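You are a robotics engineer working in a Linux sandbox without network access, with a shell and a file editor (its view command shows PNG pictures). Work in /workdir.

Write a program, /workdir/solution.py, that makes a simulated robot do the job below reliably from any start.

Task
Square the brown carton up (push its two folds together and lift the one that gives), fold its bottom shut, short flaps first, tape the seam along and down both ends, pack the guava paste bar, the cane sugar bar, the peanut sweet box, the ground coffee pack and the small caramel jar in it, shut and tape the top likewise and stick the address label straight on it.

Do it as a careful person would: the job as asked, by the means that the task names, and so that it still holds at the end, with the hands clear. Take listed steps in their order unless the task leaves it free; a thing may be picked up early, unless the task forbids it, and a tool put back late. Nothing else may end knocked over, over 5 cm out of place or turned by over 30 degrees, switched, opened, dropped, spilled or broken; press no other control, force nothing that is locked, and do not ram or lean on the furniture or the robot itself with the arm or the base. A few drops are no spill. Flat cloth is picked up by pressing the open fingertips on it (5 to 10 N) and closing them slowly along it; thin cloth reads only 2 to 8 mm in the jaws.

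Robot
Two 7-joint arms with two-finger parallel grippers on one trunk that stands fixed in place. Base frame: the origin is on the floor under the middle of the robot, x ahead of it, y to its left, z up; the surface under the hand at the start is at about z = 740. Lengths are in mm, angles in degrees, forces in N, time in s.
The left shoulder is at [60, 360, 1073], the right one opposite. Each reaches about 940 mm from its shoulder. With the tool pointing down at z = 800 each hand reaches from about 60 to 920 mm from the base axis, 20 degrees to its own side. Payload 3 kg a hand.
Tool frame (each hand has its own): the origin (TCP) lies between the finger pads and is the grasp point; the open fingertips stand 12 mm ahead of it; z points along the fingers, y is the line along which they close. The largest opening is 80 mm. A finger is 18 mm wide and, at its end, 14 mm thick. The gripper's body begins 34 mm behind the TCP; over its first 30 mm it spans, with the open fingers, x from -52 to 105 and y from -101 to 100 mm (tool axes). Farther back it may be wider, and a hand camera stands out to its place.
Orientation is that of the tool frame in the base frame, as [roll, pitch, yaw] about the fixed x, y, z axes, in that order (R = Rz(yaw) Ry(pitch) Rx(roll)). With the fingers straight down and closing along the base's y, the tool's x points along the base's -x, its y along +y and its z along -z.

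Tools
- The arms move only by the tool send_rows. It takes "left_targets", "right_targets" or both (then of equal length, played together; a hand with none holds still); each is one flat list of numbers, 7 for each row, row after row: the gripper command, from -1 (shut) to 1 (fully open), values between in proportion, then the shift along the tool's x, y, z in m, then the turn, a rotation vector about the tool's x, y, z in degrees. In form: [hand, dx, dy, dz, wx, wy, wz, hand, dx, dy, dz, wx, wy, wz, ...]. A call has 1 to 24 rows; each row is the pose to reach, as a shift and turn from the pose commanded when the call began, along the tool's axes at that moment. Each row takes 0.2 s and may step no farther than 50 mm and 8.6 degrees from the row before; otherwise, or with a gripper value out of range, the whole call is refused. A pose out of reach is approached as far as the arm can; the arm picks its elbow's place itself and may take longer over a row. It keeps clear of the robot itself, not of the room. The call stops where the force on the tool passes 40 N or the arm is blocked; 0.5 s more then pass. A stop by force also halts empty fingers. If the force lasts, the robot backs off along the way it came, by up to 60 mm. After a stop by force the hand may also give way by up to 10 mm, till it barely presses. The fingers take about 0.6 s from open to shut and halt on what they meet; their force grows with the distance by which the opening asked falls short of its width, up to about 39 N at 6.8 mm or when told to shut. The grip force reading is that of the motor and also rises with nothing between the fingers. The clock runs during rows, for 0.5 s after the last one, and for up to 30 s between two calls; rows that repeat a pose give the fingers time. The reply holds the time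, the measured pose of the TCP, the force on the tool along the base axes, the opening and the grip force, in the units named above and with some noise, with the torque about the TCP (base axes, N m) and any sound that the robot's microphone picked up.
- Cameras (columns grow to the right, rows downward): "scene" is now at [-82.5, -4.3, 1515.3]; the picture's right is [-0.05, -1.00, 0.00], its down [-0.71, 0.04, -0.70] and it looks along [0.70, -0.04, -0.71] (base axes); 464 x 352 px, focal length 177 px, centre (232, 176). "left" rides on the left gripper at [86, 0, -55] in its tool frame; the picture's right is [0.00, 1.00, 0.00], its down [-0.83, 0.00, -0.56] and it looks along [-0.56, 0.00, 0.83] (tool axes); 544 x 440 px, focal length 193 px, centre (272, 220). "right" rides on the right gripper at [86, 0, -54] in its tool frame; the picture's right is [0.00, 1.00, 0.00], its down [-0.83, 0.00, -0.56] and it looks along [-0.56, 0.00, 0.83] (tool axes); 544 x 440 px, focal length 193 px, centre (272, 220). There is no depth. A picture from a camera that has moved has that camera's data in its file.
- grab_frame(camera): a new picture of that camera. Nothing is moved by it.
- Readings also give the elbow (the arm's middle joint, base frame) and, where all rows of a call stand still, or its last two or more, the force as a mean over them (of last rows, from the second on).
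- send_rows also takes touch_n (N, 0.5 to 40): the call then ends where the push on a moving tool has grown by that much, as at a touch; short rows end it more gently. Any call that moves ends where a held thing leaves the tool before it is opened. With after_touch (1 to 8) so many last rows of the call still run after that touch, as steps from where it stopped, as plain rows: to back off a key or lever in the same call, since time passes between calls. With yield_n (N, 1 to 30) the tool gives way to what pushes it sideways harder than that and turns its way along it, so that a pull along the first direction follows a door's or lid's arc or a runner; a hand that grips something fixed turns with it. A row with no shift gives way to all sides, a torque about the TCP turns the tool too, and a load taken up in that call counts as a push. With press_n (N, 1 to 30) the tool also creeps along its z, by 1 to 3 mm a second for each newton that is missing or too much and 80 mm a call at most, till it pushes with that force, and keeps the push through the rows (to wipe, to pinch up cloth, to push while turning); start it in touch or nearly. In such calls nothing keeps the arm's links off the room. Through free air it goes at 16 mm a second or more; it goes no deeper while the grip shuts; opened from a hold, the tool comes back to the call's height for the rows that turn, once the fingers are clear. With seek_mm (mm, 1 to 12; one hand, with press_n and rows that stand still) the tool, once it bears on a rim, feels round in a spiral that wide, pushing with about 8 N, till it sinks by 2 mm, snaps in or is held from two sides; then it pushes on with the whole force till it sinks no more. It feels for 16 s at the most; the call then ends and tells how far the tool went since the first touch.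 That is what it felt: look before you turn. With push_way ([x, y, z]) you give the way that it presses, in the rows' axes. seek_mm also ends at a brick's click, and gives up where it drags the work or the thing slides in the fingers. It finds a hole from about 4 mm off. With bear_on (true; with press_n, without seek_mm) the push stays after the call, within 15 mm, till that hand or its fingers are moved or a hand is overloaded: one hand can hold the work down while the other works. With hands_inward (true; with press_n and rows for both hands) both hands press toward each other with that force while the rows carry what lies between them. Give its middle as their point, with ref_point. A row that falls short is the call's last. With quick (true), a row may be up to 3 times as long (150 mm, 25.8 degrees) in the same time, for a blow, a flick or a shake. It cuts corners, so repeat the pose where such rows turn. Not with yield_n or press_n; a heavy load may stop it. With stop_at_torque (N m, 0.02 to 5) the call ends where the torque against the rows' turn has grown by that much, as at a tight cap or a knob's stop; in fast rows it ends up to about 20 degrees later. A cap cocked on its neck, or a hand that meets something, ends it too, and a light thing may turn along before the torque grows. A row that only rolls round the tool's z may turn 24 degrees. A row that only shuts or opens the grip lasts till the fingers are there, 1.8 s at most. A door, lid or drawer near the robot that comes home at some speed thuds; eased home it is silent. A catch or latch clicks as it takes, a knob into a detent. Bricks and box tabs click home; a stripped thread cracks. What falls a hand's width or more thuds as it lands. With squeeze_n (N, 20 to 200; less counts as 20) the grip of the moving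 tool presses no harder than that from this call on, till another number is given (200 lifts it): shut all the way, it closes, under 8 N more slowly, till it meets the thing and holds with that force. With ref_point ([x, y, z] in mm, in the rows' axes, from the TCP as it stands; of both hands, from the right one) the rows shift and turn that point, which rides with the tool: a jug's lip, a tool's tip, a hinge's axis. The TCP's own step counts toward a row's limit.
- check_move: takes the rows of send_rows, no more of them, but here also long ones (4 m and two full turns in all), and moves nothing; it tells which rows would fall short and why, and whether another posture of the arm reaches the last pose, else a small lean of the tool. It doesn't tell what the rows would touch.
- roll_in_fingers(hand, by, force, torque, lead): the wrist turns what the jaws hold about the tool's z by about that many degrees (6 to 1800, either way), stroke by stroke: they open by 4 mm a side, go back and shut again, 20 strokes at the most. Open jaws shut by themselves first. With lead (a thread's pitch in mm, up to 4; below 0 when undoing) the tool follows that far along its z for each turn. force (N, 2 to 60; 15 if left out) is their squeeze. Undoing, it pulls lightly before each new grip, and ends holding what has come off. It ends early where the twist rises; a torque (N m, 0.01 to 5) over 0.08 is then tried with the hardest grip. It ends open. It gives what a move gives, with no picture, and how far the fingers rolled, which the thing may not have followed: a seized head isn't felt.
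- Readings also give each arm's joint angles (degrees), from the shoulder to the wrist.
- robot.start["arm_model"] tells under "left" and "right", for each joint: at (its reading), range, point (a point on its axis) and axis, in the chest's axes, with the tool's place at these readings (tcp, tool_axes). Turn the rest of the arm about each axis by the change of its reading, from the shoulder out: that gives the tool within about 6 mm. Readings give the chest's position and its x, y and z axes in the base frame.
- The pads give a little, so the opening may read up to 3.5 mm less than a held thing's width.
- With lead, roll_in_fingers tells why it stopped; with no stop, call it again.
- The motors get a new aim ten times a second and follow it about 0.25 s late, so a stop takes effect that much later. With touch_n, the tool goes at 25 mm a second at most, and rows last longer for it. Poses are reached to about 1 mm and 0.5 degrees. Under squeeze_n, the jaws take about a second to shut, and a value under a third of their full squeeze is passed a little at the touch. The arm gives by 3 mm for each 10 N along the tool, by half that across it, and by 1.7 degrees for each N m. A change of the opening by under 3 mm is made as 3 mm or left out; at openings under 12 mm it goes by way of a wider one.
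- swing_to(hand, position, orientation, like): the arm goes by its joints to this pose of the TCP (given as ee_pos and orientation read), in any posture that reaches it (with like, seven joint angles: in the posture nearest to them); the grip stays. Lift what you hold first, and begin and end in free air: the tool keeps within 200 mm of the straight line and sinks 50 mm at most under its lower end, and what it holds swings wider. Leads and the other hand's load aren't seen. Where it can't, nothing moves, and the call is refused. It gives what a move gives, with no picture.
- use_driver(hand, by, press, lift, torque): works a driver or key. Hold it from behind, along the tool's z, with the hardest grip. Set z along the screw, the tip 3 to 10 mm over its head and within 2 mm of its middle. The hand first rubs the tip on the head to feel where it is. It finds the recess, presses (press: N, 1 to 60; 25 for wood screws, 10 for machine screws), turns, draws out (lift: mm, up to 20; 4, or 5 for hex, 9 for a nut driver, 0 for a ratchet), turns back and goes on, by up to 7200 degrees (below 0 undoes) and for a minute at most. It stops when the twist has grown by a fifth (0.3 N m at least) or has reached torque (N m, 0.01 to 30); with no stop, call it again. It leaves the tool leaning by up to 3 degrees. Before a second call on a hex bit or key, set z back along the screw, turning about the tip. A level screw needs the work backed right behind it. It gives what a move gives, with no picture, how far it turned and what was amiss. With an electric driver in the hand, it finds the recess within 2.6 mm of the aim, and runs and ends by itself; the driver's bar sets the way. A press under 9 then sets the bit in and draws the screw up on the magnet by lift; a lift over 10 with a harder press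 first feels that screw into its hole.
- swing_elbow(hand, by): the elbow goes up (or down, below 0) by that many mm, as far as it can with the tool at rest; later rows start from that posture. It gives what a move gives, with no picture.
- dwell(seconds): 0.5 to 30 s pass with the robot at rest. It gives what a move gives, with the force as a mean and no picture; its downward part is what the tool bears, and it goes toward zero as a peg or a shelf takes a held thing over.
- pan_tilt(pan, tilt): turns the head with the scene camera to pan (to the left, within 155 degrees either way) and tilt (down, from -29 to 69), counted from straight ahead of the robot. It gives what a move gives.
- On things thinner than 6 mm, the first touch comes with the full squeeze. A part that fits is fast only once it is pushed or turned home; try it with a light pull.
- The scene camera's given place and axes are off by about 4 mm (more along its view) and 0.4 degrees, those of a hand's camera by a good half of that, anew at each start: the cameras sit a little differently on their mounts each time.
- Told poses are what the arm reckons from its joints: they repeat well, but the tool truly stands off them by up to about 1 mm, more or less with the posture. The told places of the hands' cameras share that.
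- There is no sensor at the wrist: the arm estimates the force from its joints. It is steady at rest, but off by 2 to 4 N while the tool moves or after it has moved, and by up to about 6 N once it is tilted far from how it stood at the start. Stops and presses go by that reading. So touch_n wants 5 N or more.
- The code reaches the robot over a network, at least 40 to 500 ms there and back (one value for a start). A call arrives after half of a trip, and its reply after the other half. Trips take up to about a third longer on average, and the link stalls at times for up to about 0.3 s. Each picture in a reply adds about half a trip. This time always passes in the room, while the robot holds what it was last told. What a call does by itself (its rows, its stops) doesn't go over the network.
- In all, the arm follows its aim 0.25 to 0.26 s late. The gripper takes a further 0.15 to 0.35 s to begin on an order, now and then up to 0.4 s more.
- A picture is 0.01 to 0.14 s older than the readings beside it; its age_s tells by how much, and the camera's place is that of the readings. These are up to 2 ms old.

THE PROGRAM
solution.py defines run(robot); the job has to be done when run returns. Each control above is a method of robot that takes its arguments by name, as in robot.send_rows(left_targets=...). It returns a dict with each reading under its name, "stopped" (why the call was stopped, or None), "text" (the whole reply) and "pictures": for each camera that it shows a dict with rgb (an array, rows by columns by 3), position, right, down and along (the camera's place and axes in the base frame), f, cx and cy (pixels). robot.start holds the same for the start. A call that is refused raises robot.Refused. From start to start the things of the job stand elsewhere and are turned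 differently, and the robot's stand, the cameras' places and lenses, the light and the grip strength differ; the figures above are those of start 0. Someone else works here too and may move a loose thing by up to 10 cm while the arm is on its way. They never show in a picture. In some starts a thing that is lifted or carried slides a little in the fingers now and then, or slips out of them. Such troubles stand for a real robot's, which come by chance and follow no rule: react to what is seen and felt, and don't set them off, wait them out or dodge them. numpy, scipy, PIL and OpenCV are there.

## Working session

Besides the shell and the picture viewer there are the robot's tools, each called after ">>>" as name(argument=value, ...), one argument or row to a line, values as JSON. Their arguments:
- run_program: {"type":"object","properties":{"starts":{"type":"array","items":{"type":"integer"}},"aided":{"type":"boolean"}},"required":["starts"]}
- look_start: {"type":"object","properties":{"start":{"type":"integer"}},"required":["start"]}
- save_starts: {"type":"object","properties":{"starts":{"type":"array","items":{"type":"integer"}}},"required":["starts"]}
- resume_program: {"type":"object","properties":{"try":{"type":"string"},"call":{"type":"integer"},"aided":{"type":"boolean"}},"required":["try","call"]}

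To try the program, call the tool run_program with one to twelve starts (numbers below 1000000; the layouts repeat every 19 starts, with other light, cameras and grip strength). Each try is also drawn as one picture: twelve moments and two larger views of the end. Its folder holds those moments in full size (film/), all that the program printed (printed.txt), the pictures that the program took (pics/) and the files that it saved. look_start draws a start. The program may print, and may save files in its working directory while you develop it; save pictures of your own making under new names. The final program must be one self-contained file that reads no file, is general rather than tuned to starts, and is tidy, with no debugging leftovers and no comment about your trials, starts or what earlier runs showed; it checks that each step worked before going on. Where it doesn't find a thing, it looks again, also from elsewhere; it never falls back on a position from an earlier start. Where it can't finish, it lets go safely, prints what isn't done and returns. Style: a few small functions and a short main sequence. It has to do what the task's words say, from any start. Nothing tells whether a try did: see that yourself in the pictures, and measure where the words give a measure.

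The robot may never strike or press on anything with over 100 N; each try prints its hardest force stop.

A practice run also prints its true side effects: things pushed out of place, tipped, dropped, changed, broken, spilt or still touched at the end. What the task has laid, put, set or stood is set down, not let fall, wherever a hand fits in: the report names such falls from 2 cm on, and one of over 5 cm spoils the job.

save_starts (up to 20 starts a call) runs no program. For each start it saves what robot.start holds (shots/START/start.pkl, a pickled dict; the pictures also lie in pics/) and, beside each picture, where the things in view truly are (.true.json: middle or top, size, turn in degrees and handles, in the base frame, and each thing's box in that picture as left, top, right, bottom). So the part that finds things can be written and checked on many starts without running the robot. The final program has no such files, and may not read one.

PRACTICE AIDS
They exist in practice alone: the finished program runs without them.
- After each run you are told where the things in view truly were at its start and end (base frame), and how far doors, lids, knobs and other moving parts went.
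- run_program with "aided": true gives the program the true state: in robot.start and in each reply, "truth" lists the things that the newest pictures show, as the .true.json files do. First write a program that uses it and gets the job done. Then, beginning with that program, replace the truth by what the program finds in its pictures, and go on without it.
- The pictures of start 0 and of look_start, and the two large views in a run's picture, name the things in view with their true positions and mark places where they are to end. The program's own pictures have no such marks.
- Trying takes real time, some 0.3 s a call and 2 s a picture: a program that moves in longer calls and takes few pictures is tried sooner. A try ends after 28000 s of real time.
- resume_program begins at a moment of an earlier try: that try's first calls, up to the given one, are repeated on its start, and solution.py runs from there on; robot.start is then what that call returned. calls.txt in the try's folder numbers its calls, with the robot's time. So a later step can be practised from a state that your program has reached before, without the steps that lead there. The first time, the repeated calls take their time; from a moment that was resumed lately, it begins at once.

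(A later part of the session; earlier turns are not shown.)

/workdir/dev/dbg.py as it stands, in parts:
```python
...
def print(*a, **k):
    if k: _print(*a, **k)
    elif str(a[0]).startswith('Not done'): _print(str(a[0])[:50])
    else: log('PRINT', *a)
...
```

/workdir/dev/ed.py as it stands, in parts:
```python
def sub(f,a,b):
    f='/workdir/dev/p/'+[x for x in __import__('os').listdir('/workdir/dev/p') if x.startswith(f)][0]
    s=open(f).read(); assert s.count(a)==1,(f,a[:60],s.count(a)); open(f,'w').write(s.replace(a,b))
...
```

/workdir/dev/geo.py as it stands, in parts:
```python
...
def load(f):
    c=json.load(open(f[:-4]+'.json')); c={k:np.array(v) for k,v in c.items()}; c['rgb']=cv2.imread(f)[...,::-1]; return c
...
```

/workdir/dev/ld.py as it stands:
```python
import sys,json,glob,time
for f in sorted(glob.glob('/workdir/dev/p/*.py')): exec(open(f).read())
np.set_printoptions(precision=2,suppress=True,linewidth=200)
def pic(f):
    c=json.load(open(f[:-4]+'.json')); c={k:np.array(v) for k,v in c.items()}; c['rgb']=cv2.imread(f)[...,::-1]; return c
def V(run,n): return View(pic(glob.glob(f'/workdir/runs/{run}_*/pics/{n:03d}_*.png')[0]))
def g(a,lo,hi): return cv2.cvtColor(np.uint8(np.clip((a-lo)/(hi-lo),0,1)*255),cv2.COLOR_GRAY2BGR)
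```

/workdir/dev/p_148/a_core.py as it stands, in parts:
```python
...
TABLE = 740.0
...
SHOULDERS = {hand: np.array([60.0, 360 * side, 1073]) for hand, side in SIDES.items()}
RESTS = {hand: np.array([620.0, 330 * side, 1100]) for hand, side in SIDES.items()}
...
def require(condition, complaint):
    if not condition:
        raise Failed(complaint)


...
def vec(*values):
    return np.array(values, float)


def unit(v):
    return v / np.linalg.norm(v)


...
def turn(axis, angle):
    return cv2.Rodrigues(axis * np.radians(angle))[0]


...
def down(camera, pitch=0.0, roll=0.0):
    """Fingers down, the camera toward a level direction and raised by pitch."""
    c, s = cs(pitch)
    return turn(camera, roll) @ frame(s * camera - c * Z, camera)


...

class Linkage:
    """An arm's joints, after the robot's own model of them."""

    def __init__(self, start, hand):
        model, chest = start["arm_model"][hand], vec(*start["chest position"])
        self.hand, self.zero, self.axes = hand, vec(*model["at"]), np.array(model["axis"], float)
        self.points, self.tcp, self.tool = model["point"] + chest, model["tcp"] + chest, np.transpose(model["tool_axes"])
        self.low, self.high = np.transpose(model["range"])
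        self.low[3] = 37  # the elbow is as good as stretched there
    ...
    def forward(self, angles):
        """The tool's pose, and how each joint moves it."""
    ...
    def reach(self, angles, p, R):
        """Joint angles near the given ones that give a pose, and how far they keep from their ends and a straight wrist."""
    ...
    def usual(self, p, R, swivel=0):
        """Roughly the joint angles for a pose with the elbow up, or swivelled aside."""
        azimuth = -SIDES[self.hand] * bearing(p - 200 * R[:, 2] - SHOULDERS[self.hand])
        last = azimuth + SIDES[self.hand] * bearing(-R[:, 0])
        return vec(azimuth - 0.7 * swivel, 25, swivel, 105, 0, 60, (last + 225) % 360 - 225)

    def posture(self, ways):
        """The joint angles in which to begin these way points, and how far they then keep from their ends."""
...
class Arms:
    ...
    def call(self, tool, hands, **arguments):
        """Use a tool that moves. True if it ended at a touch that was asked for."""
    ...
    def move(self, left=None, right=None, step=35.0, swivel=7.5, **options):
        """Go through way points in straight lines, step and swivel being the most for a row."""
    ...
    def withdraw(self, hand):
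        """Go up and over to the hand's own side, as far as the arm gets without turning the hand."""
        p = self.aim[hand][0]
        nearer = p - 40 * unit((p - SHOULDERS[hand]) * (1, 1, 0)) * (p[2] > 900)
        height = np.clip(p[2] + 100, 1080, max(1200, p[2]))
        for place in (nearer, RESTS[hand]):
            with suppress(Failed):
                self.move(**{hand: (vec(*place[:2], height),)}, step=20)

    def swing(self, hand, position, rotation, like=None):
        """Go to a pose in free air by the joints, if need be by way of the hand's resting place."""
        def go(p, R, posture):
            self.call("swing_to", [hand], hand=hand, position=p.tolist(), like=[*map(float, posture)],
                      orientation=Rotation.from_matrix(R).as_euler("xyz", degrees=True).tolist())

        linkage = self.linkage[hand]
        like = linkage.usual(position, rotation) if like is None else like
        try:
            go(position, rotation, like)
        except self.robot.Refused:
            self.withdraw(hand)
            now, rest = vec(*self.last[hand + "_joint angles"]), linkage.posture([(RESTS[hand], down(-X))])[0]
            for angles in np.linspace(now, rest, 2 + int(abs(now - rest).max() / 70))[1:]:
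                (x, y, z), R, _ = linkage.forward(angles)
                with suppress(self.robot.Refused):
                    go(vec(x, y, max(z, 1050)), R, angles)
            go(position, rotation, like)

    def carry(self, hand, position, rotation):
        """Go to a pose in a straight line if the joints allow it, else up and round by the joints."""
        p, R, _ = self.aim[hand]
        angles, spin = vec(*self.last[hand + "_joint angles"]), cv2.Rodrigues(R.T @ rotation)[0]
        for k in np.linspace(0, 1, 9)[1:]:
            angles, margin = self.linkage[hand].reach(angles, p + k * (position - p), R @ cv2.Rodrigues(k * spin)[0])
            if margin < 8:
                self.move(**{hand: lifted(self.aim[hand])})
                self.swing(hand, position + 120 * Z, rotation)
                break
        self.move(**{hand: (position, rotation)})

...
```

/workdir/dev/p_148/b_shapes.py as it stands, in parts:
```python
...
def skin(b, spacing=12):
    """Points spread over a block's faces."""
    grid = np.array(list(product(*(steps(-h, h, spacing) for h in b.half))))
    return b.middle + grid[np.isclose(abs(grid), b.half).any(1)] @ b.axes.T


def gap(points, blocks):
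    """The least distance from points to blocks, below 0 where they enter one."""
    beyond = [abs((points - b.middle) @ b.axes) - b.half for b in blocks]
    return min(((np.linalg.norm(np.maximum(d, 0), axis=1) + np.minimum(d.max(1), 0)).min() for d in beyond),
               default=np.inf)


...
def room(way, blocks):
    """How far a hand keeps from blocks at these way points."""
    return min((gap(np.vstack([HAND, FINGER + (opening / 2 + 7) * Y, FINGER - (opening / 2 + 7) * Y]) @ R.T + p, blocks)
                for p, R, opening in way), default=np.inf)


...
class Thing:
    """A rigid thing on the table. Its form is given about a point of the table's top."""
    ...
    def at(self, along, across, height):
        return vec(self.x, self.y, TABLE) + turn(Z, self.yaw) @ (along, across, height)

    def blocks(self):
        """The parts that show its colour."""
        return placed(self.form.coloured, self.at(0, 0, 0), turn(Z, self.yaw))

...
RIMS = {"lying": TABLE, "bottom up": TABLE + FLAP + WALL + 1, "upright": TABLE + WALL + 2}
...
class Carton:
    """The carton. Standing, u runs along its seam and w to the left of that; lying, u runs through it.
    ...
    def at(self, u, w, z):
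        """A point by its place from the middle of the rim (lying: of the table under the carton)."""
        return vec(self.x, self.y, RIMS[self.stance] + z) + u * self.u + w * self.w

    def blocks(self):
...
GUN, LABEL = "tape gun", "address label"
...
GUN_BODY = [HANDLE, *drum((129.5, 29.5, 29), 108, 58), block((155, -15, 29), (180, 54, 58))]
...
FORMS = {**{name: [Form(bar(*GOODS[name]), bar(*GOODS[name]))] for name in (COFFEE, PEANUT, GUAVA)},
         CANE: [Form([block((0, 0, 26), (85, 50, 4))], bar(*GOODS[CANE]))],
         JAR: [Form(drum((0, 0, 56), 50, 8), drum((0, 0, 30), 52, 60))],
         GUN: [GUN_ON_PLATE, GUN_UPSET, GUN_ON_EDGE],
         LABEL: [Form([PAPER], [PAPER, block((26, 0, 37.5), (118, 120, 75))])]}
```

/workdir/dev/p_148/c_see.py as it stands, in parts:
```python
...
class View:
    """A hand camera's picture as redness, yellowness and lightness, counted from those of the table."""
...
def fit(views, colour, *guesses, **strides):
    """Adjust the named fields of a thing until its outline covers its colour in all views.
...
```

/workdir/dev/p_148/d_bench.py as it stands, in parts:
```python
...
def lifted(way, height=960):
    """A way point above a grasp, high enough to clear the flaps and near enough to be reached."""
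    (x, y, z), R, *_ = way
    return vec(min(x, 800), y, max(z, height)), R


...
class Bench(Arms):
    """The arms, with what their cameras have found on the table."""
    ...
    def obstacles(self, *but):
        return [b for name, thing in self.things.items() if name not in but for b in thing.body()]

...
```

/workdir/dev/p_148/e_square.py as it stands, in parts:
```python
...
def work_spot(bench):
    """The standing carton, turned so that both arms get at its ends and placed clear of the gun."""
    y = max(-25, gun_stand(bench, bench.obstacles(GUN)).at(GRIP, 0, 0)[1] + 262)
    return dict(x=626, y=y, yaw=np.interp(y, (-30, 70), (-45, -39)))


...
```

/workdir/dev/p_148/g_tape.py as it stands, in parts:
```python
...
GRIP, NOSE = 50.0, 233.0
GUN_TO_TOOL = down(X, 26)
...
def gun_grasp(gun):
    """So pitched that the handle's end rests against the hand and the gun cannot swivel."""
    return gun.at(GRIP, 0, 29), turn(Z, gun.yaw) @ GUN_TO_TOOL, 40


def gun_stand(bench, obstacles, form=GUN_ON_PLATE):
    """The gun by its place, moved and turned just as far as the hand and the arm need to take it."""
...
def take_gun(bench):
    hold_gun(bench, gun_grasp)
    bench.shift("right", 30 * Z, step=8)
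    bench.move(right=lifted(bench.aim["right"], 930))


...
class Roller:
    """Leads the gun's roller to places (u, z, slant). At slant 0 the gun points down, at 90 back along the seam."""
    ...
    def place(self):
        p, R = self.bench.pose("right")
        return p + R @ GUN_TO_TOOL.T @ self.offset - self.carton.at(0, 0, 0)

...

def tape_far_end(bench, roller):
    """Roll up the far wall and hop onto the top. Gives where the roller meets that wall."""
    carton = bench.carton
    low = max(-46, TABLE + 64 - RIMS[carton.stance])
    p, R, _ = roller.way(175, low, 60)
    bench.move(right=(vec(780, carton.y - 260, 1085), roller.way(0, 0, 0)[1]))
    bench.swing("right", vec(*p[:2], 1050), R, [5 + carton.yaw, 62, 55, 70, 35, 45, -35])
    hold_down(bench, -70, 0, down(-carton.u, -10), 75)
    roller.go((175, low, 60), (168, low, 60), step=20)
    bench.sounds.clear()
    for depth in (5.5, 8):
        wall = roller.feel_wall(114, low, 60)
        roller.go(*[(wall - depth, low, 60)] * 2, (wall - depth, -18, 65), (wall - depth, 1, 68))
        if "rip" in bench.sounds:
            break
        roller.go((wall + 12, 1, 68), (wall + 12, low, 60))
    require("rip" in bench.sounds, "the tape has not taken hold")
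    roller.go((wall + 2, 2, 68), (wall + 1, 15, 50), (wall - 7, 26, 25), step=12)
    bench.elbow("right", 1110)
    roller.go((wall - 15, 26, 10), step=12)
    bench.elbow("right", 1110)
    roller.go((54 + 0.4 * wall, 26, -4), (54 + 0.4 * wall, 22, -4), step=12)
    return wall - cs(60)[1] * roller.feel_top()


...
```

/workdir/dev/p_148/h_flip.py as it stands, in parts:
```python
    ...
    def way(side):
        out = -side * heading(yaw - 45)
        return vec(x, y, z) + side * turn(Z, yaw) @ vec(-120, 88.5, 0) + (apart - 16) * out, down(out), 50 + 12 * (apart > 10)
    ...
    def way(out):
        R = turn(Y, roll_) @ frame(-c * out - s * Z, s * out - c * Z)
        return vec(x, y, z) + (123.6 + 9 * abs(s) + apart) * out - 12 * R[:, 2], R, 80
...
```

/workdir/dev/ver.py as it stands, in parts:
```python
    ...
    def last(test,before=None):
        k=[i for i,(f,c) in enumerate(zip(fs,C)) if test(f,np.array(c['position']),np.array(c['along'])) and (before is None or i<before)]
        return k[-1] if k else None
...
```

```bash
cd /workdir/runs; grep -h "no way there" 1[0-4]*_start*/log.txt | grep ^FAIL | cut -c1-170 | sort | uniq -c; grep -A8 "^STEP 5" 134_start137/log.txt | cut -c1-150; cd ../dev; cat > t61.py <<'E'
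from ld import *
for a,b in ((81,82),(107,108),(133,134),(157,159),(182,183),(206,207)):
  vs=[View(pic(glob.glob(f'/workdir/runs/149_start156/pics/{n:03d}_*.png')[0])) for n in (a,b)]
  g=Carton(626,75,-39,'bottom up',80,0,0,-50,-50); pose=dict(x=12,y=12,yaw=6,corner=8)
  g=fit(vs,'card',g,**pose)[0]; print(fit(vs,'card',g,**pose,near=16,far=16,left=16,right=16))
E
python t61.py
```

```text
      5 FAIL 12 pack the guava paste bar Refused it found no way there; nothing moved @ pack>lift_goods>approach>approach>swing>go>call>call>f>call>_answer
      2 FAIL 13 pack the cane sugar bar Refused it found no way there; nothing moved @ pack>bring_into_the_open>carry>swing>call>call>f>call>_answer
      3 FAIL 14 pack the peanut sweet box Refused it found no way there; nothing moved @ pack>bring_into_the_open>lift_goods>approach>approach>swing>go>call>call>f>call>_answer
      1 FAIL 16 pack the small caramel jar Refused it found no way there; nothing moved @ pack>swing>go>call>call>f>call>_answer
      1 FAIL 19 stick the label on Refused it found no way there; nothing moved @ stick_label>lay_label>swing>call>call>f>call>_answer
      7 FAIL 19 tape the top Refused it found no way there; nothing moved @ tape_shut>lay_out_for_taping>shift_gun>hold_gun>approach>approach>swing>go>call>call>f>call>_answer
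      8 FAIL 7 tape the bottom Refused it found no way there; nothing moved @ tape_shut>check_tape>swing>call>call>f>call>_answer
      9 FAIL 7 tape the bottom Refused it found no way there; nothing moved @ tape_shut>lay_out_for_taping>find_gun>turn_gun_over>shift_gun>hold_gun>approach>approach>swing>go>ca
      1 FAIL 7 tape the bottom Refused it found no way there; nothing moved @ tape_shut>tape_far_end>swing>call>call>f>call>_answer
      7 FAIL 7 tape the bottom Refused it found no way there; nothing moved @ tape_shut>tape_far_end>swing>go>call>call>f>call>_answer
      7 FAIL 8 turn the carton over Refused it found no way there; nothing moved @ turn_over>shift_carton>swing>go>call>call>f>call>_answer
      1 FAIL back it found no way there; nothing moved return_gun>find_gun>turn_gun_over>hold_gun>approach>approach>swing>go>call>call>f>call>_answer
STEP 5 fold the short bottom flaps n=64 t=132
  65 t136 fold_short_flaps>swing l[508 142 1126] F[-2 2 2] w50.0 q[24 -11 2 123 1 68 -14]
  66 t138 shut_short_flaps>fold_short_flaps l[506 142 1000] F[-1 2 1] w50.0
  67 t140 fold_short_flaps>swing r[741 -52 1124] F[2 -2 2] w50.2 q[25 43 -2 47 1 90 -116]
  68 t141 shut_short_flaps>fold_short_flaps r[741 -52 1001] F[1 0 4] w50.2
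  69 t147 shut_short_flaps>fold_short_flaps l[573 87 937] F[0 0 5] w50.0 r[675 4 936] F[-2 0 6] w50.2
  70 t148 shut_short_flaps>fold_short_flaps l[572 88 929] F[2 1 6] w50.0 r[676 2 928] F[-1 -1 6] w50.0
  71 t150 shut_short_flaps>fold_short_flaps l[566 92 912] F[2 -2 6] w50.0 r[682 -2 911] F[-4 1 6] w50.0
  72 t153 shut_short_flaps>fold_short_flaps l[559 98 1045] F[-2 1 1] w50.0 r[689 -9 1044] F[-1 -1 3] w50.2
(Carton(x=615.875, y=84.75, yaw=-36.75, stance='bottom up', corner=86.0, near=-3.0, far=0.5, left=-53.0, right=-43.5), 0.9758771725004354)
(Carton(x=615.5, y=84.75, yaw=-37.5, stance='bottom up', corner=86.5, near=-4.0, far=0.5, left=-53.0, right=-43.5), 0.9754740665112291)
(Carton(x=615.125, y=85.5, yaw=-37.6875, stance='bottom up', corner=87.25, near=-3.0, far=-0.5, left=-53.5, right=-44.0), 0.9780025145964291)
(Carton(x=615.5, y=84.75, yaw=-36.75, stance='bottom up', corner=86.0, near=-3.0, far=1.5, left=-53.0, right=-43.0), 0.9775434399715253)
(Carton(x=615.875, y=85.5, yaw=-37.125, stance='bottom up', corner=86.0, near=-3.0, far=0, left=-53.0, right=-44.0), 0.9766120627957514)
(Carton(x=615.875, y=84.75, yaw=-37.125, stance='bottom up', corner=86.5, near=-4.0, far=1.0, left=-53.5, right=-43.5), 0.9766838199272387)
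```

```bash
cd /workdir/runs; grep -l "not taken hold" 1[2-4]*_start*/log.txt; cd ../dev; ./ver.py 149 0 6
```

```text
121_start118/log.txt
134_start137/log.txt
```

View /tmp/v.png

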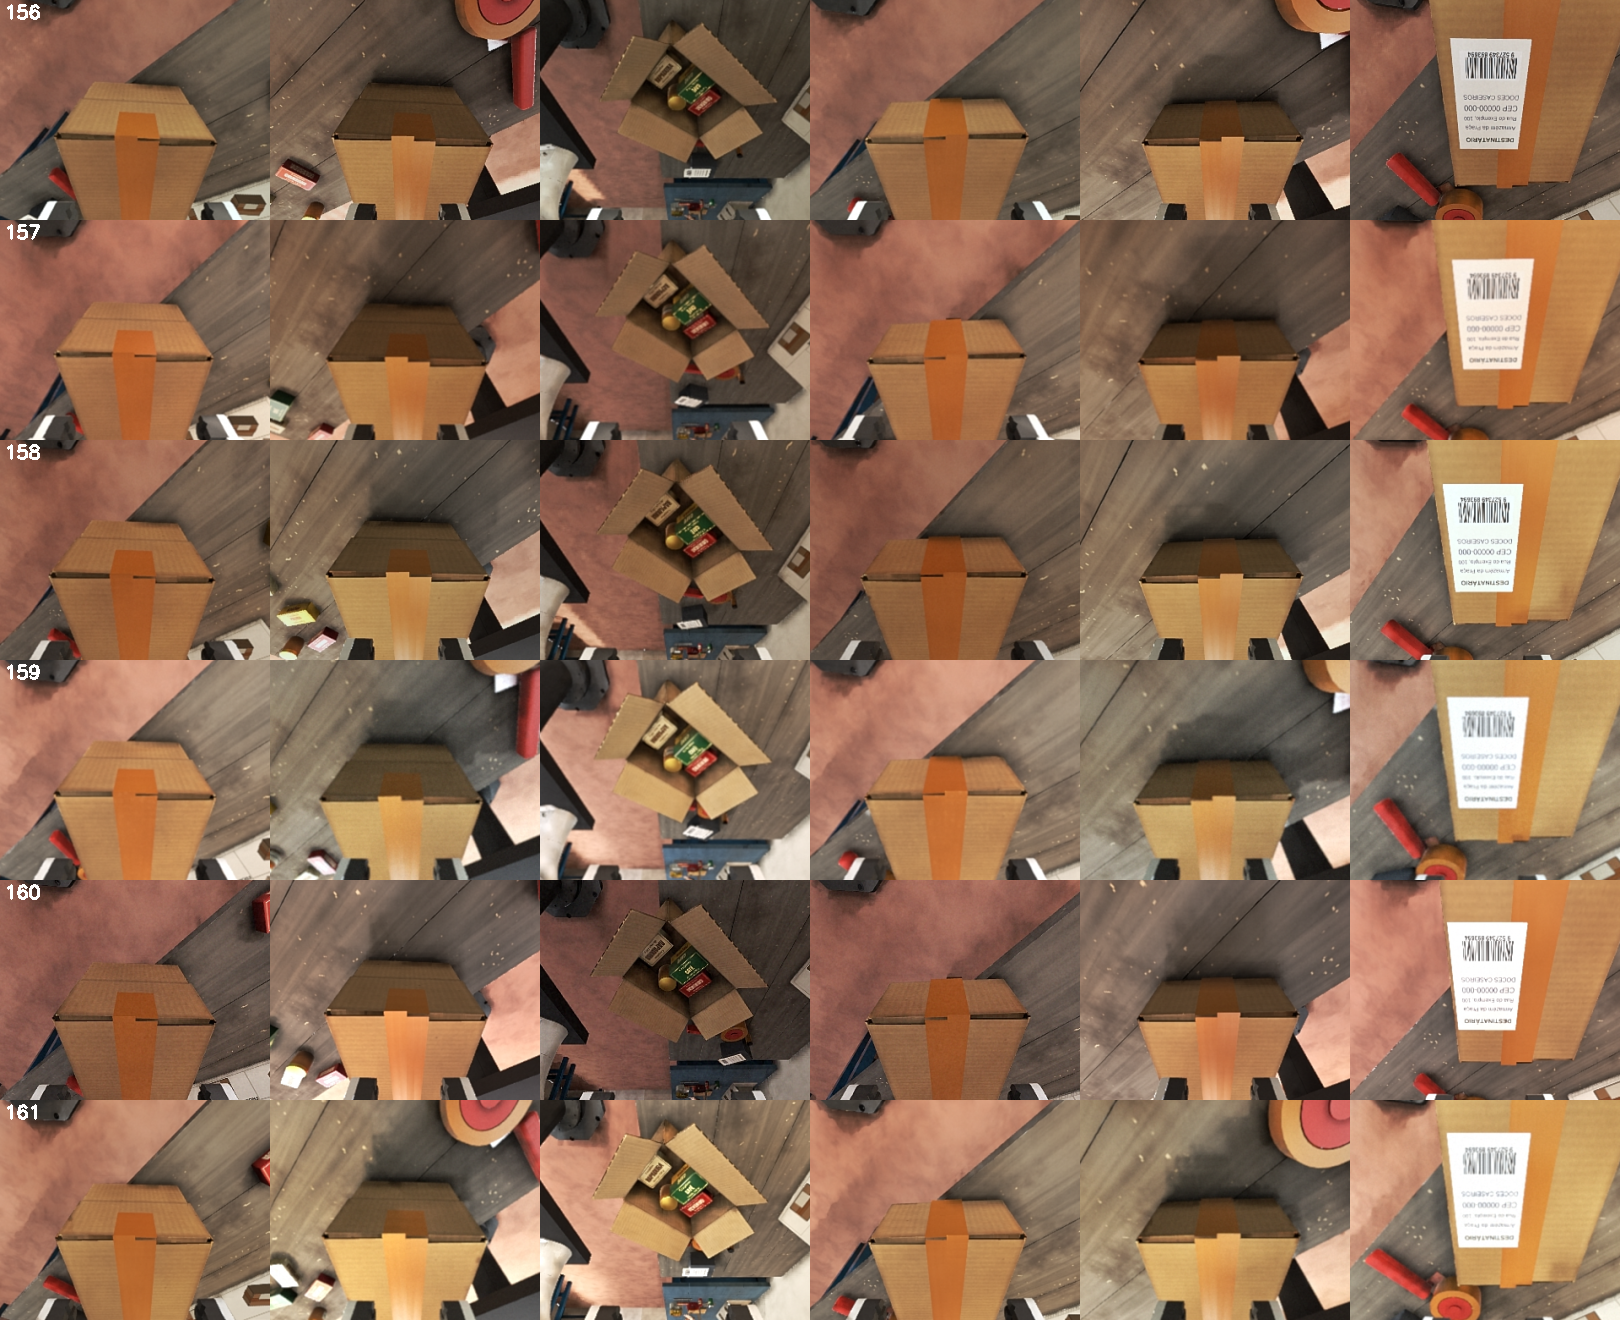

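```bash
cd /workdir/dev; ./ver.py 149 6 12; python - <<'E'
import cv2; im=cv2.imread('/tmp/v.png'); cv2.imwrite('/tmp/v.png',cv2.resize(im,None,fx=.7,fy=.7,interpolation=cv2.INTER_AREA))
E
grep -B14 "not taken hold" ../runs/134_start137/log.txt | head -16 | cut -c1-140
```

```text
  111 t229 hold_gun>take r[630 -232 805] F[3 0 2] w39.8
  112 t232 hold_gun>take r[648 -234 768] F[2 1 3] w39.8
  113 t234 take>grip r[648 -234 768] F[3 2 1] w21.8
  114 t235 tape_shut>take_gun r[648 -234 798] F[3 1 -3] w21.8
  115 t237 tape_shut>take_gun r[648 -235 929] F[3 -1 -5] w21.8
  116 t241 tape_shut>tape_far_end r[781 -218 1085] F[5 3 0] w21.8
  117 t244 tape_far_end>swing r[896 -174 1050] F[1 2 1] w21.8 q[-22 69 55 54 31 53 -34]
  118 t246 tape_far_end>hold_down l[566 84 1002] F[-2 0 3] w80.0
  119 t248 tape_far_end>hold_down l[566 85 949] F[-2 0 8] w80.0
  120 t251 hold_down>press l[567 86 943] F[-6 5 27] w79.4
  121 t253 tape_shut>tape_far_end r[889 -170 946] F[4 2 1] w21.8
  122 t256 g>feel_wall r[860 -147 946] F[4 2 1] w21.8 stopped in row 12 (right hand): the force on the tool changed by as much as was asked;
FELT feel_wall 130.2
  123 t258 tape_shut>tape_far_end r[862 -146 968] F[4 1 4] w21.8
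FAIL 7 tape the bottom Failed the tape has not taken hold @ tape_shut>tape_far_end>require
    bbf=78 btf=1 fbf=90 ftf=1 lbf=90 lw=90 rbf=90
```

View /tmp/v.png

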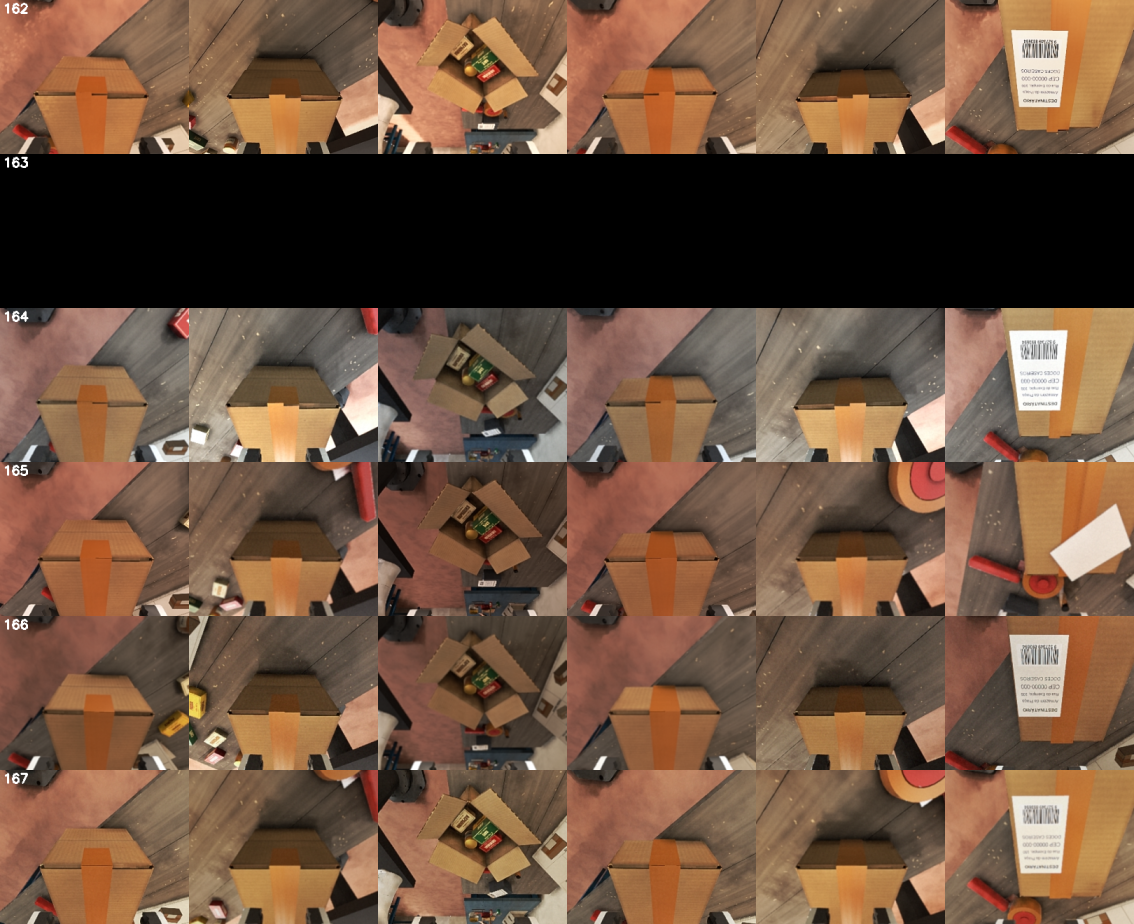

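```bash
cd /workdir/dev; cat > t63.py <<'E'
from ld import *
import pickle
from multiprocessing import Pool
LAY=json.load(open('lay.json'))
KEY={GUN:'gun',LABEL:'label'}
S=pickle.load(open('/workdir/shots/0/start.pkl','rb'))
class Rb: start=S
GP=np.vstack([skin(b,20) for b in GUN_BODY])-(GRIP,0,29)
def setup(k):
    B=Bench(Rb()); L=LAY[str(k)]; B.things={n:Thing(*L[KEY[n]],FORMS[n][0]) for n in KEY}
    g=gun_stand(B,B.obstacles(GUN)); B.carton=Carton(**work_spot(B),stance='bottom up',near=88,far=88,left=45,right=45); return B,g
CASES=[setup(k) for k in (0,4,7,8,14,15,18)]
def path(B,g,u1,w1,phi,z,roll,z2=950):
    c=B.carton; p,R,_=gun_grasp(g); r=Roller(B); pe,Re,_=r.way(175,-46,60); pe=vec(*pe[:2],z2)
    t=vec(*c.at(u1,w1,0)[:2],z); p=vec(*p[:2],z)
    ways=[(p,R),(t,turn(Z,-80)@GUN_TO_TOOL),(t,turn(Z,c.yaw+phi)@turn(X,roll)@GUN_TO_TOOL),(pe,Re)]
    out=[]
    for (a,A),(b,Bm) in zip(ways,ways[1:]):
        s=cv2.Rodrigues(A.T@Bm)[0]
        out+=[(a+k*(b-a),A@cv2.Rodrigues(k*s)[0]) for k in np.linspace(0,1,7)[1:]]
    return [ways[0]]+out
def ev(a,verbose=False):
    res=[]
    for B,g in CASES:
        W=path(B,g,*a); L=B.linkage['right']; q=L.posture(W[:1])[0]; ms=[];cs_=[];fs=[];ns=[]
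        for p,R in W:
            q,m=L.reach(q,p,R); G=R@GUN_TO_TOOL.T; pts=GP@G.T+p; ms.append(m)
            cs_.append(min(gap(pts,B.carton.blocks()),room([(p,R,22)],B.carton.blocks()))); fs.append(min(gap(pts,B.obstacles(GUN)),room([(p,R,22)],B.obstacles(GUN)))); ns.append(-G[2,0])
            if verbose: print(p.round(),q.round(),round(m),round(cs_[-1]),round(fs[-1]),round(np.degrees(np.arcsin(ns[-1]))))
        res.append((min(ms[:-2]),min(cs_[1:]),min(fs),np.degrees(np.arcsin(max(ns)))))
        if verbose: print()
    r=np.array(res); return a,r[:,:3].min(0).round(),r[:,3].max().round()
if __name__=='__main__':
    for B,g in CASES: print(round(g.x),round(g.y),round(B.carton.y),round(B.things[LABEL].x),round(B.things[LABEL].y))
    for r in Pool(2).map(ev,list(product((250,280),(-110,-150),(-110,-135),(890,),(0,-20)))): print(r)
E
time python t63.py
```

```text
631 -302 -25 695 -485
631 -202 62 695 -385
656 -184 61 705 -370
711 -337 -25 880 -528
611 -445 -25 660 -624
627 -222 40 765 -436
631 -302 -25 695 -485
((250, -110, -110, 890, 0), array([-10.,   4.,  30.]), np.float64(33.0))
((250, -110, -110, 890, -20), array([-90.,   4.,  23.]), np.float64(31.0))
((250, -110, -135, 890, 0), array([-90.,   4.,  46.]), np.float64(31.0))
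((250, -110, -135, 890, -20), array([-90.,   2.,  22.]), np.float64(30.0))
((250, -150, -110, 890, 0), array([10.,  9., 23.]), np.float64(33.0))
((250, -150, -110, 890, -20), array([ 6.,  9., 11.]), np.float64(31.0))
((250, -150, -135, 890, 0), array([10.,  7., 35.]), np.float64(31.0))
((250, -150, -135, 890, -20), array([10.,  2., 19.]), np.float64(30.0))
((280, -110, -110, 890, 0), array([-90.,   8.,  25.]), np.float64(33.0))
((280, -110, -110, 890, -20), array([-90.,   8.,  20.]), np.float64(31.0))
((280, -110, -135, 890, 0), array([-90.,   8.,  38.]), np.float64(31.0))
((280, -110, -135, 890, -20), array([-90.,   8.,  19.]), np.float64(30.0))
((280, -150, -110, 890, 0), array([10., 12., 22.]), np.float64(33.0))
((280, -150, -110, 890, -20), array([-90.,  12.,   6.]), np.float64(31.0))
((280, -150, -135, 890, 0), array([ 7., 12., 27.]), np.float64(31.0))
((280, -150, -135, 890, -20), array([ 3., 12., 19.]), np.float64(30.0))
real	0m11.374s
user	0m16.891s
sys	0m0.121s
```

```bash
cd /workdir/dev; python - <<'E'
import t63
from t63 import *
t63.CASES[:]=[CASES[1],CASES[3]]
ev((260,-160,-115,890,0),True)
E
```

```text
[ 681. -200.  890.] [   8.   25.    4.  122.  -37.    9. -136.] 17 17 95 0
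[ 688. -205.  890.] [  17.   25.   -5.  120.  -38.   14. -120.] 22 13 73 0
[ 696. -209.  890.] [  22.   26.   -9.  117.  -37.   21. -107.] 29 27 54 0
[ 703. -214.  890.] [ 26.  28. -12. 112. -34.  29. -96.] 37 45 46 0
[ 710. -218.  890.] [ 28.  31. -13. 107. -30.  37. -87.] 45 43 46 0
[ 718. -223.  890.] [ 29.  34. -15. 101. -25.  46. -79.] 54 40 46 0
[ 725. -227.  890.] [ 30.  38. -16.  94. -20.  54. -70.] 57 48 46 0
[ 725. -227.  890.] [ 30.  41. -16.  88. -16.  62. -62.] 51 62 46 0
[ 725. -227.  890.] [ 30.  44. -17.  82. -11.  69. -54.] 45 66 46 0
[ 725. -227.  890.] [ 29.  47. -18.  76.  -6.  76. -46.] 39 49 46 0
[ 725. -227.  890.] [ 28.  50. -19.  70.  -1.  83. -37.] 33 42 46 0
[ 725. -227.  890.] [ 26.  53. -19.  65.   4.  88. -28.] 28 49 46 0
[ 725. -227.  890.] [ 24.  55. -19.  61.   9.  92. -18.] 24 54 46 0
[ 753. -216.  900.] [ 19.  53. -15.  62.  18.  85. -20.] 25 72 26 11
[ 782. -205.  910.] [ 13.  52. -10.  63.  29.  78. -24.] 26 92 41 20
[ 810. -194.  920.] [  8.  53.  -5.  63.  40.  71. -29.] 26 62 59 27
[ 838. -183.  930.] [  3.  55.   2.  62.  51.  66. -36.] 25 20 85 32
[ 867. -171.  940.] [ -2.  60.   9.  58.  62.  63. -43.] 21 25 113 33
[ 895. -160.  950.] [ -5.  67.  16.  51.  73.  61. -50.] 14 35 120 30

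[ 760. -346.  890.] [  -8.   32.    8.  110.  -32.   14. -143.] 22 93 49 0
[ 750. -342.  890.] [   1.   31.   -0.  111.  -34.   17. -127.] 25 89 46 0
[ 740. -338.  890.] [   8.   30.   -6.  111.  -35.   21. -113.] 29 91 46 0
[ 729. -334.  890.] [  13.   29.  -10.  111.  -34.   27. -101.] 35 76 46 0
[ 719. -330.  890.] [ 17.  29. -12. 110. -33.  33. -90.] 41 62 46 0
[ 709. -326.  890.] [ 20.  29. -14. 109. -30.  40. -81.] 48 54 53 0
[ 698. -322.  890.] [ 22.  30. -14. 107. -26.  47. -72.] 55 46 84 0
[ 698. -322.  890.] [ 22.  33. -15. 102. -21.  54. -64.] 62 56 92 0
[ 698. -322.  890.] [ 23.  35. -16.  96. -16.  62. -55.] 59 71 103 0
[ 698. -322.  890.] [ 22.  38. -17.  91. -11.  69. -47.] 54 52 118 0
[ 698. -322.  890.] [ 22.  41. -17.  86.  -5.  75. -38.] 49 42 134 0
[ 698. -322.  890.] [ 20.  43. -18.  82.   0.  80. -29.] 45 48 146 0
[ 698. -322.  890.] [ 19.  45. -19.  78.   6.  83. -20.] 41 54 142 0
[ 728. -313.  900.] [ 13.  44. -15.  78.  16.  78. -24.] 41 72 132 11
[ 757. -305.  910.] [  7.  43. -10.  78.  28.  72. -29.] 41 92 122 20
[ 786. -296.  920.] [  1.  44.  -5.  77.  40.  68. -35.] 40 62 112 27
[ 815. -288.  930.] [ -5.  47.   1.  76.  53.  65. -42.] 39 20 104 32
[ 845. -279.  940.] [-10.  51.   8.  72.  66.  63. -50.] 35 25 99 33
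[ 874. -270.  950.] [-14.  57.  15.  67.  77.  63. -58.] 28 35 86 30
```

```bash
cd /workdir/dev; grep -h "tape_far_end>swing" ../runs/146_*/log.txt | cut -c1-110 | head -8; grep -h "tape_far_end>elbow" ../runs/146_*/log.txt | cut -c1-110 | head -4;  python - <<'E'
from ld import *
import pickle
S=pickle.load(open('/workdir/shots/0/start.pkl','rb')); L=Linkage(S,'right')
def elbow(q):
    R, shift = np.eye(3), np.zeros(3)
    for i,(point, axis, angle) in enumerate(zip(L.points, L.axes, vec(*q) - L.zero)):
        p=R@point+shift
        if i==3: return p
        R=turn(R@axis,angle)@R; shift=p-R@point
print(elbow(S['right_joint angles']),S['right_elbow'])
for q in ([-22,69,55,54,31,53,-34],[-14,57,15,67,77,63,-58],[-5,67,16,51,73,61,-50],[-40,62,55,70,35,45,-35]): print(elbow(q),L.forward(vec(*q))[0])
for q in ([-22,69,55,54,31,53,-34],[-40,62,55,70,35,45,-35]):
  p,R,_=L.forward(vec(*q))
  for z in (950,870): a=L.reach(vec(*q),vec(*p[:2],z),R)[0]; print(z,a.round(),elbow(a))
E
```

```text
  125 t258 tape_far_end>swing r[855 -264 1050] F[0 -3 0] w21.9 q[-42 60 61 81 40 41 -43]
  387 t784 tape_far_end>swing r[870 -262 1050] F[0 -2 0] w21.9 q[-39 62 60 74 36 45 -40]
  120 t251 tape_far_end>swing r[861 -253 1050] F[-1 0 -6] w22.0 q[-40 60 60 78 39 42 -42]
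  441 t869 tape_far_end>swing r[887 -254 1049] F[-2 -3 -6] w22.0 q[-32 66 56 63 34 52 -37]
  117 t269 tape_far_end>swing r[872 -232 1049] F[2 0 -2] w22.1 q[-35 63 59 72 37 45 -40]
  399 t876 tape_far_end>swing r[881 -244 1050] F[2 -1 0] w22.1 q[-35 63 58 70 36 45 -39]
  151 t327 tape_far_end>swing r[863 -266 1050] F[-2 -1 -5] w22.1 q[-40 61 60 77 38 44 -41]
  393 t844 tape_far_end>swing r[876 -254 1049] F[-2 -1 -4] w22.1 q[-36 63 58 70 36 48 -40]
  133 t278 tape_far_end>elbow r[781 -186 1106] F[0 -2 -2] w21.9 q[-56 82 90 103 -61 23 5]
  135 t281 tape_far_end>elbow r[746 -150 1128] F[-1 -3 -2] w21.9 q[-56 83 94 107 -89 27 19]
  395 t804 tape_far_end>elbow r[796 -190 1021] F[0 -2 -2] w21.9 q[-53 80 80 102 -43 15 -15]
  397 t807 tape_far_end>elbow r[760 -153 1044] F[0 -3 -2] w21.9 q[-54 81 82 105 -83 16 11]
[ 157.19 -305.9  1379.92] [157.0, -306.1, 1379.9]
[ 374.53 -414.19 1141.96] [ 893.06 -167.13 1049.06]
[ 364.39 -413.86 1178.16] [ 874.72 -269.67  953.24]
[ 382.58 -365.37 1123.36] [ 896.55 -169.39  945.26]
[ 334.16 -501.83 1179.46] [ 888.12 -340.17 1035.89]
950 [-21.  77.  54.  52.  31.  52. -41.] [ 381.99 -409.82 1094.72]
870 [-16.  87.  53.  41.  29.  55. -44.] [ 383.9  -384.82 1039.65]
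950 [-39.  70.  54.  69.  35.  43. -41.] [ 345.67 -504.26 1137.86]
870 [-36.  78.  52.  63.  34.  44. -46.] [ 356.2  -496.39 1090.13]
```

```bash
cd /workdir/dev; python - <<'E'
from ed import sub
sub('g_','''    bench.move(right=lifted(bench.aim["right"], 930))
''','''    bench.shift("right", 90 * Z)
''')
sub('g_','''def tape_far_end(bench, roller):
    """Roll up the far wall and hop onto the top. Gives where the roller meets that wall."""
    carton = bench.carton
    low = max(-46, TABLE + 64 - RIMS[carton.stance])
    p, R, _ = roller.way(175, low, 60)
    bench.move(right=(vec(780, carton.y - 260, 1085), roller.way(0, 0, 0)[1]))
    bench.swing("right", vec(*p[:2], 1050), R, [5 + carton.yaw, 62, 55, 70, 35, 45, -35])
''','''def bring_gun_round(bench, p, R):
    """Turn the gun while it lies level and low, and only then roll it up: it would tumble far if it fell on its nose."""
    carton = bench.carton
    beside = vec(*carton.at(260, -160, 0)[:2], TABLE + 150)
    bench.move(right=[(beside,), *((beside, turn(Z, yaw) @ GUN_TO_TOOL) for yaw in (-80, carton.yaw - 115)),
                      (vec(*p[:2], TABLE + 210), R)])
    bench.elbow("right", bench.last["right_elbow"][2] - 45)


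def tape_far_end(bench, roller):
    """Roll up the far wall and hop onto the top. Gives where the roller meets that wall."""
    carton = bench.carton
    low = max(-46, TABLE + 64 - RIMS[carton.stance])
    bring_gun_round(bench, *roller.way(175, low, 60)[:2])
''')
s=open('p/a_core.py').read()
a=s.index('    def swing(self'); b=s.index('    def carry(self')
s=s[:a]+'''    def swing(self, hand, position, rotation, like=None):
        """Go by the joints to a pose in free air or to just short of it, if need be by way of the hand's resting place."""
        def go(p, R, posture):
            with suppress(self.robot.Refused):
                self.call("swing_to", [hand], hand=hand, position=p.tolist(), like=[*map(float, posture)],
                          orientation=Rotation.from_matrix(R).as_euler("xyz", degrees=True).tolist())
                return True

        def arrive():
            return go(position, rotation, like) or go(nearer(hand, position), rotation, like)

        linkage = self.linkage[hand]
        like = linkage.usual(position, rotation) if like is None else like
        if not arrive():
            self.withdraw(hand)
            now, rest = vec(*self.last[hand + "_joint angles"]), linkage.posture([(RESTS[hand], down(-X))])[0]
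            for angles in np.linspace(now, rest, 2 + int(abs(now - rest).max() / 70))[1:]:
                (x, y, z), R, _ = linkage.forward(angles)
                go(vec(x, y, max(z, 1050)), R, angles)
            require(arrive(), "the arm finds no way there")

'''+s[b:]
s=s.replace('''        nearer = p - 40 * unit((p - SHOULDERS[hand]) * (1, 1, 0)) * (p[2] > 900)
''','').replace("for place in (nearer, RESTS[hand]):","for place in (nearer(hand, p) if p[2] > 900 else p, RESTS[hand]):")
s=s.replace('''class Linkage:''','''def nearer(hand, point):
    return point - 40 * unit((point - SHOULDERS[hand]) * (1, 1, 0))


class Linkage:''')
open('p/a_core.py','w').write(s)
E
grep -n "nearer" p/*.py; sed -i 's/(f" q{_i(l\[h+._joint angles.\])}" if tool != .send_rows. else ..)/(f" q{_i(l[h+'"'"'_joint angles'"'"'])}" if tool != '"'"'send_rows'"'"' or "bring_gun_round" in who else "")/' dbg.py; grep -n "bring_gun" dbg.py | cut -c1-80; ./bld.py dev 7 134_137 7
```

```text
p/a_core.py:92:def nearer(hand, point):
p/a_core.py:246:        for place in (nearer(hand, p) if p[2] > 900 else p, RESTS[hand]):
p/a_core.py:259:            return go(position, rotation, like) or go(nearer(hand, position), rotation, like)
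23:        log(f"  {_n[0]} t{l['t']:.0f} {'>'.join(who)}", *[f"{h[0]}{_i(l[h+'_e
resume 134_start137 call 95
built 1753 lines
```

>>> resume_program(
  try="134_start137",
  call=95,
  aided=true,
)

```text
start 137: the program ran to its end; ended at 639 s after 221 calls; force stops 0; side effects: none; picture: runs/153_start137/film.png
truly, at the start (base frame, mm): brown carton middle [710.0, 175.0, 742.0], turned -90.0 degrees; guava paste bar middle [705.0, 369.0, 756.0], turned -170.0 degrees; brown carton inside top [665.0, 175.0, 828.0], turned -90.0 degrees; cane sugar bar middle [699.0, 594.0, 754.0], turned -83.0 degrees; peanut sweet box middle [860.0, 403.0, 757.0], turned -34.0 degrees; ground coffee pack middle [831.0, 554.0, 759.0], turned 152.0 degrees; small caramel jar middle [570.0, 477.0, 770.0], turned -170.0 degrees; address label middle [695.0, -385.0, 815.0], turned -90.0 degrees; brown carton back bottom flap middle [616.0, 5.0, 752.0], turned to 0.0 degrees (shut 90.0, open 0.0); brown carton right bottom flap middle [620.0, -30.0, 745.0], turned to -0.0 degrees (shut 90.0, open 0.0); brown carton left bottom flap middle [620.0, 210.0, 749.0], turned to 0.0 degrees (shut 90.0, open 0.0); brown carton front bottom flap middle [616.0, 175.0, 742.0], turned to 0.0 degrees (shut 90.0, open 0.0); brown carton left wall middle [710.0, 210.0, 749.0], turned to 2.0 degrees (shut 90.0, open 0.0); brown carton back wall middle [710.0, 5.0, 752.0], turned to 178.0 degrees (shut 90.0, open 0.0)
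truly, at the end (base frame, mm): brown carton middle [683.0, 127.0, 876.0], turned 145.0 degrees; guava paste bar middle [705.0, 369.0, 756.0], turned -170.0 degrees; brown carton inside top [633.0, 56.0, 921.0], turned 145.0 degrees; cane sugar bar middle [699.0, 594.0, 754.0], turned -83.0 degrees; peanut sweet box middle [860.0, 403.0, 757.0], turned -34.0 degrees; ground coffee pack middle [831.0, 554.0, 759.0], turned 152.0 degrees; small caramel jar middle [570.0, 477.0, 770.0], turned -170.0 degrees; address label middle [695.0, -385.0, 815.0], turned -90.0 degrees; brown carton right bottom flap middle [565.0, 101.0, 923.0], turned to 90.0 degrees (shut 90.0, open 0.0); brown carton left bottom flap middle [696.0, 14.0, 923.0], turned to 90.0 degrees (shut 90.0, open 0.0); brown carton left wall middle [731.0, -12.0, 876.0], turned to 87.8 degrees (shut 90.0, open 0.0); brown carton right wall middle [531.0, 127.0, 876.0], turned to 87.8 degrees (shut 90.0, open 0.0); brown carton back bottom flap middle [603.0, 24.0, 927.0], turned to 90.1 degrees (shut 90.0, open 0.0); brown carton front bottom flap middle [658.0, 92.0, 927.0], turned to 90.3 degrees (shut 90.0, open 0.0); brown carton back wall middle [579.0, -12.0, 876.0], turned to 92.2 degrees (shut 90.0, open 0.0); brown carton left top flap middle [731.0, -12.0, 787.0], turned to 0.0 degrees (shut 90.0, open 0.0)
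truly, parts that move: brown carton back bottom flap turns from 90 (shut) to 0 (open) degrees: 0 at the start, -90.1 to 90.3 on the way, 90.1 at the end; brown carton right bottom flap turns from 90 (shut) to 0 (open) degrees: -0 at the start, -0 to 123.4 on the way, 90 at the end; brown carton left bottom flap turns from 90 (shut) to 0 (open) degrees: 0 at the start, 0 to 124.9 on the way, 90 at the end; brown carton front bottom flap turns from 90 (shut) to 0 (open) degrees: 0 at the start, -109.4 to 90.3 on the way, 90.3 at the end; brown carton left wall turns from 90 (shut) to 0 (open) degrees: 2 at the start, 2 to 135 on the way, 87.8 at the end; brown carton back wall turns from 90 (shut) to 0 (open) degrees: 178 at the start, 45 to 178 on the way, 92.2 at the end; brown carton left top flap turns from 90 (shut) to 0 (open) degrees: 0 at the start, 0 to 0 on the way, 0 at the end; brown carton back top flap turns from 90 (shut) to 0 (open) degrees: 0 at the start, 0 to 1.7 on the way, 0.5 at the end
```

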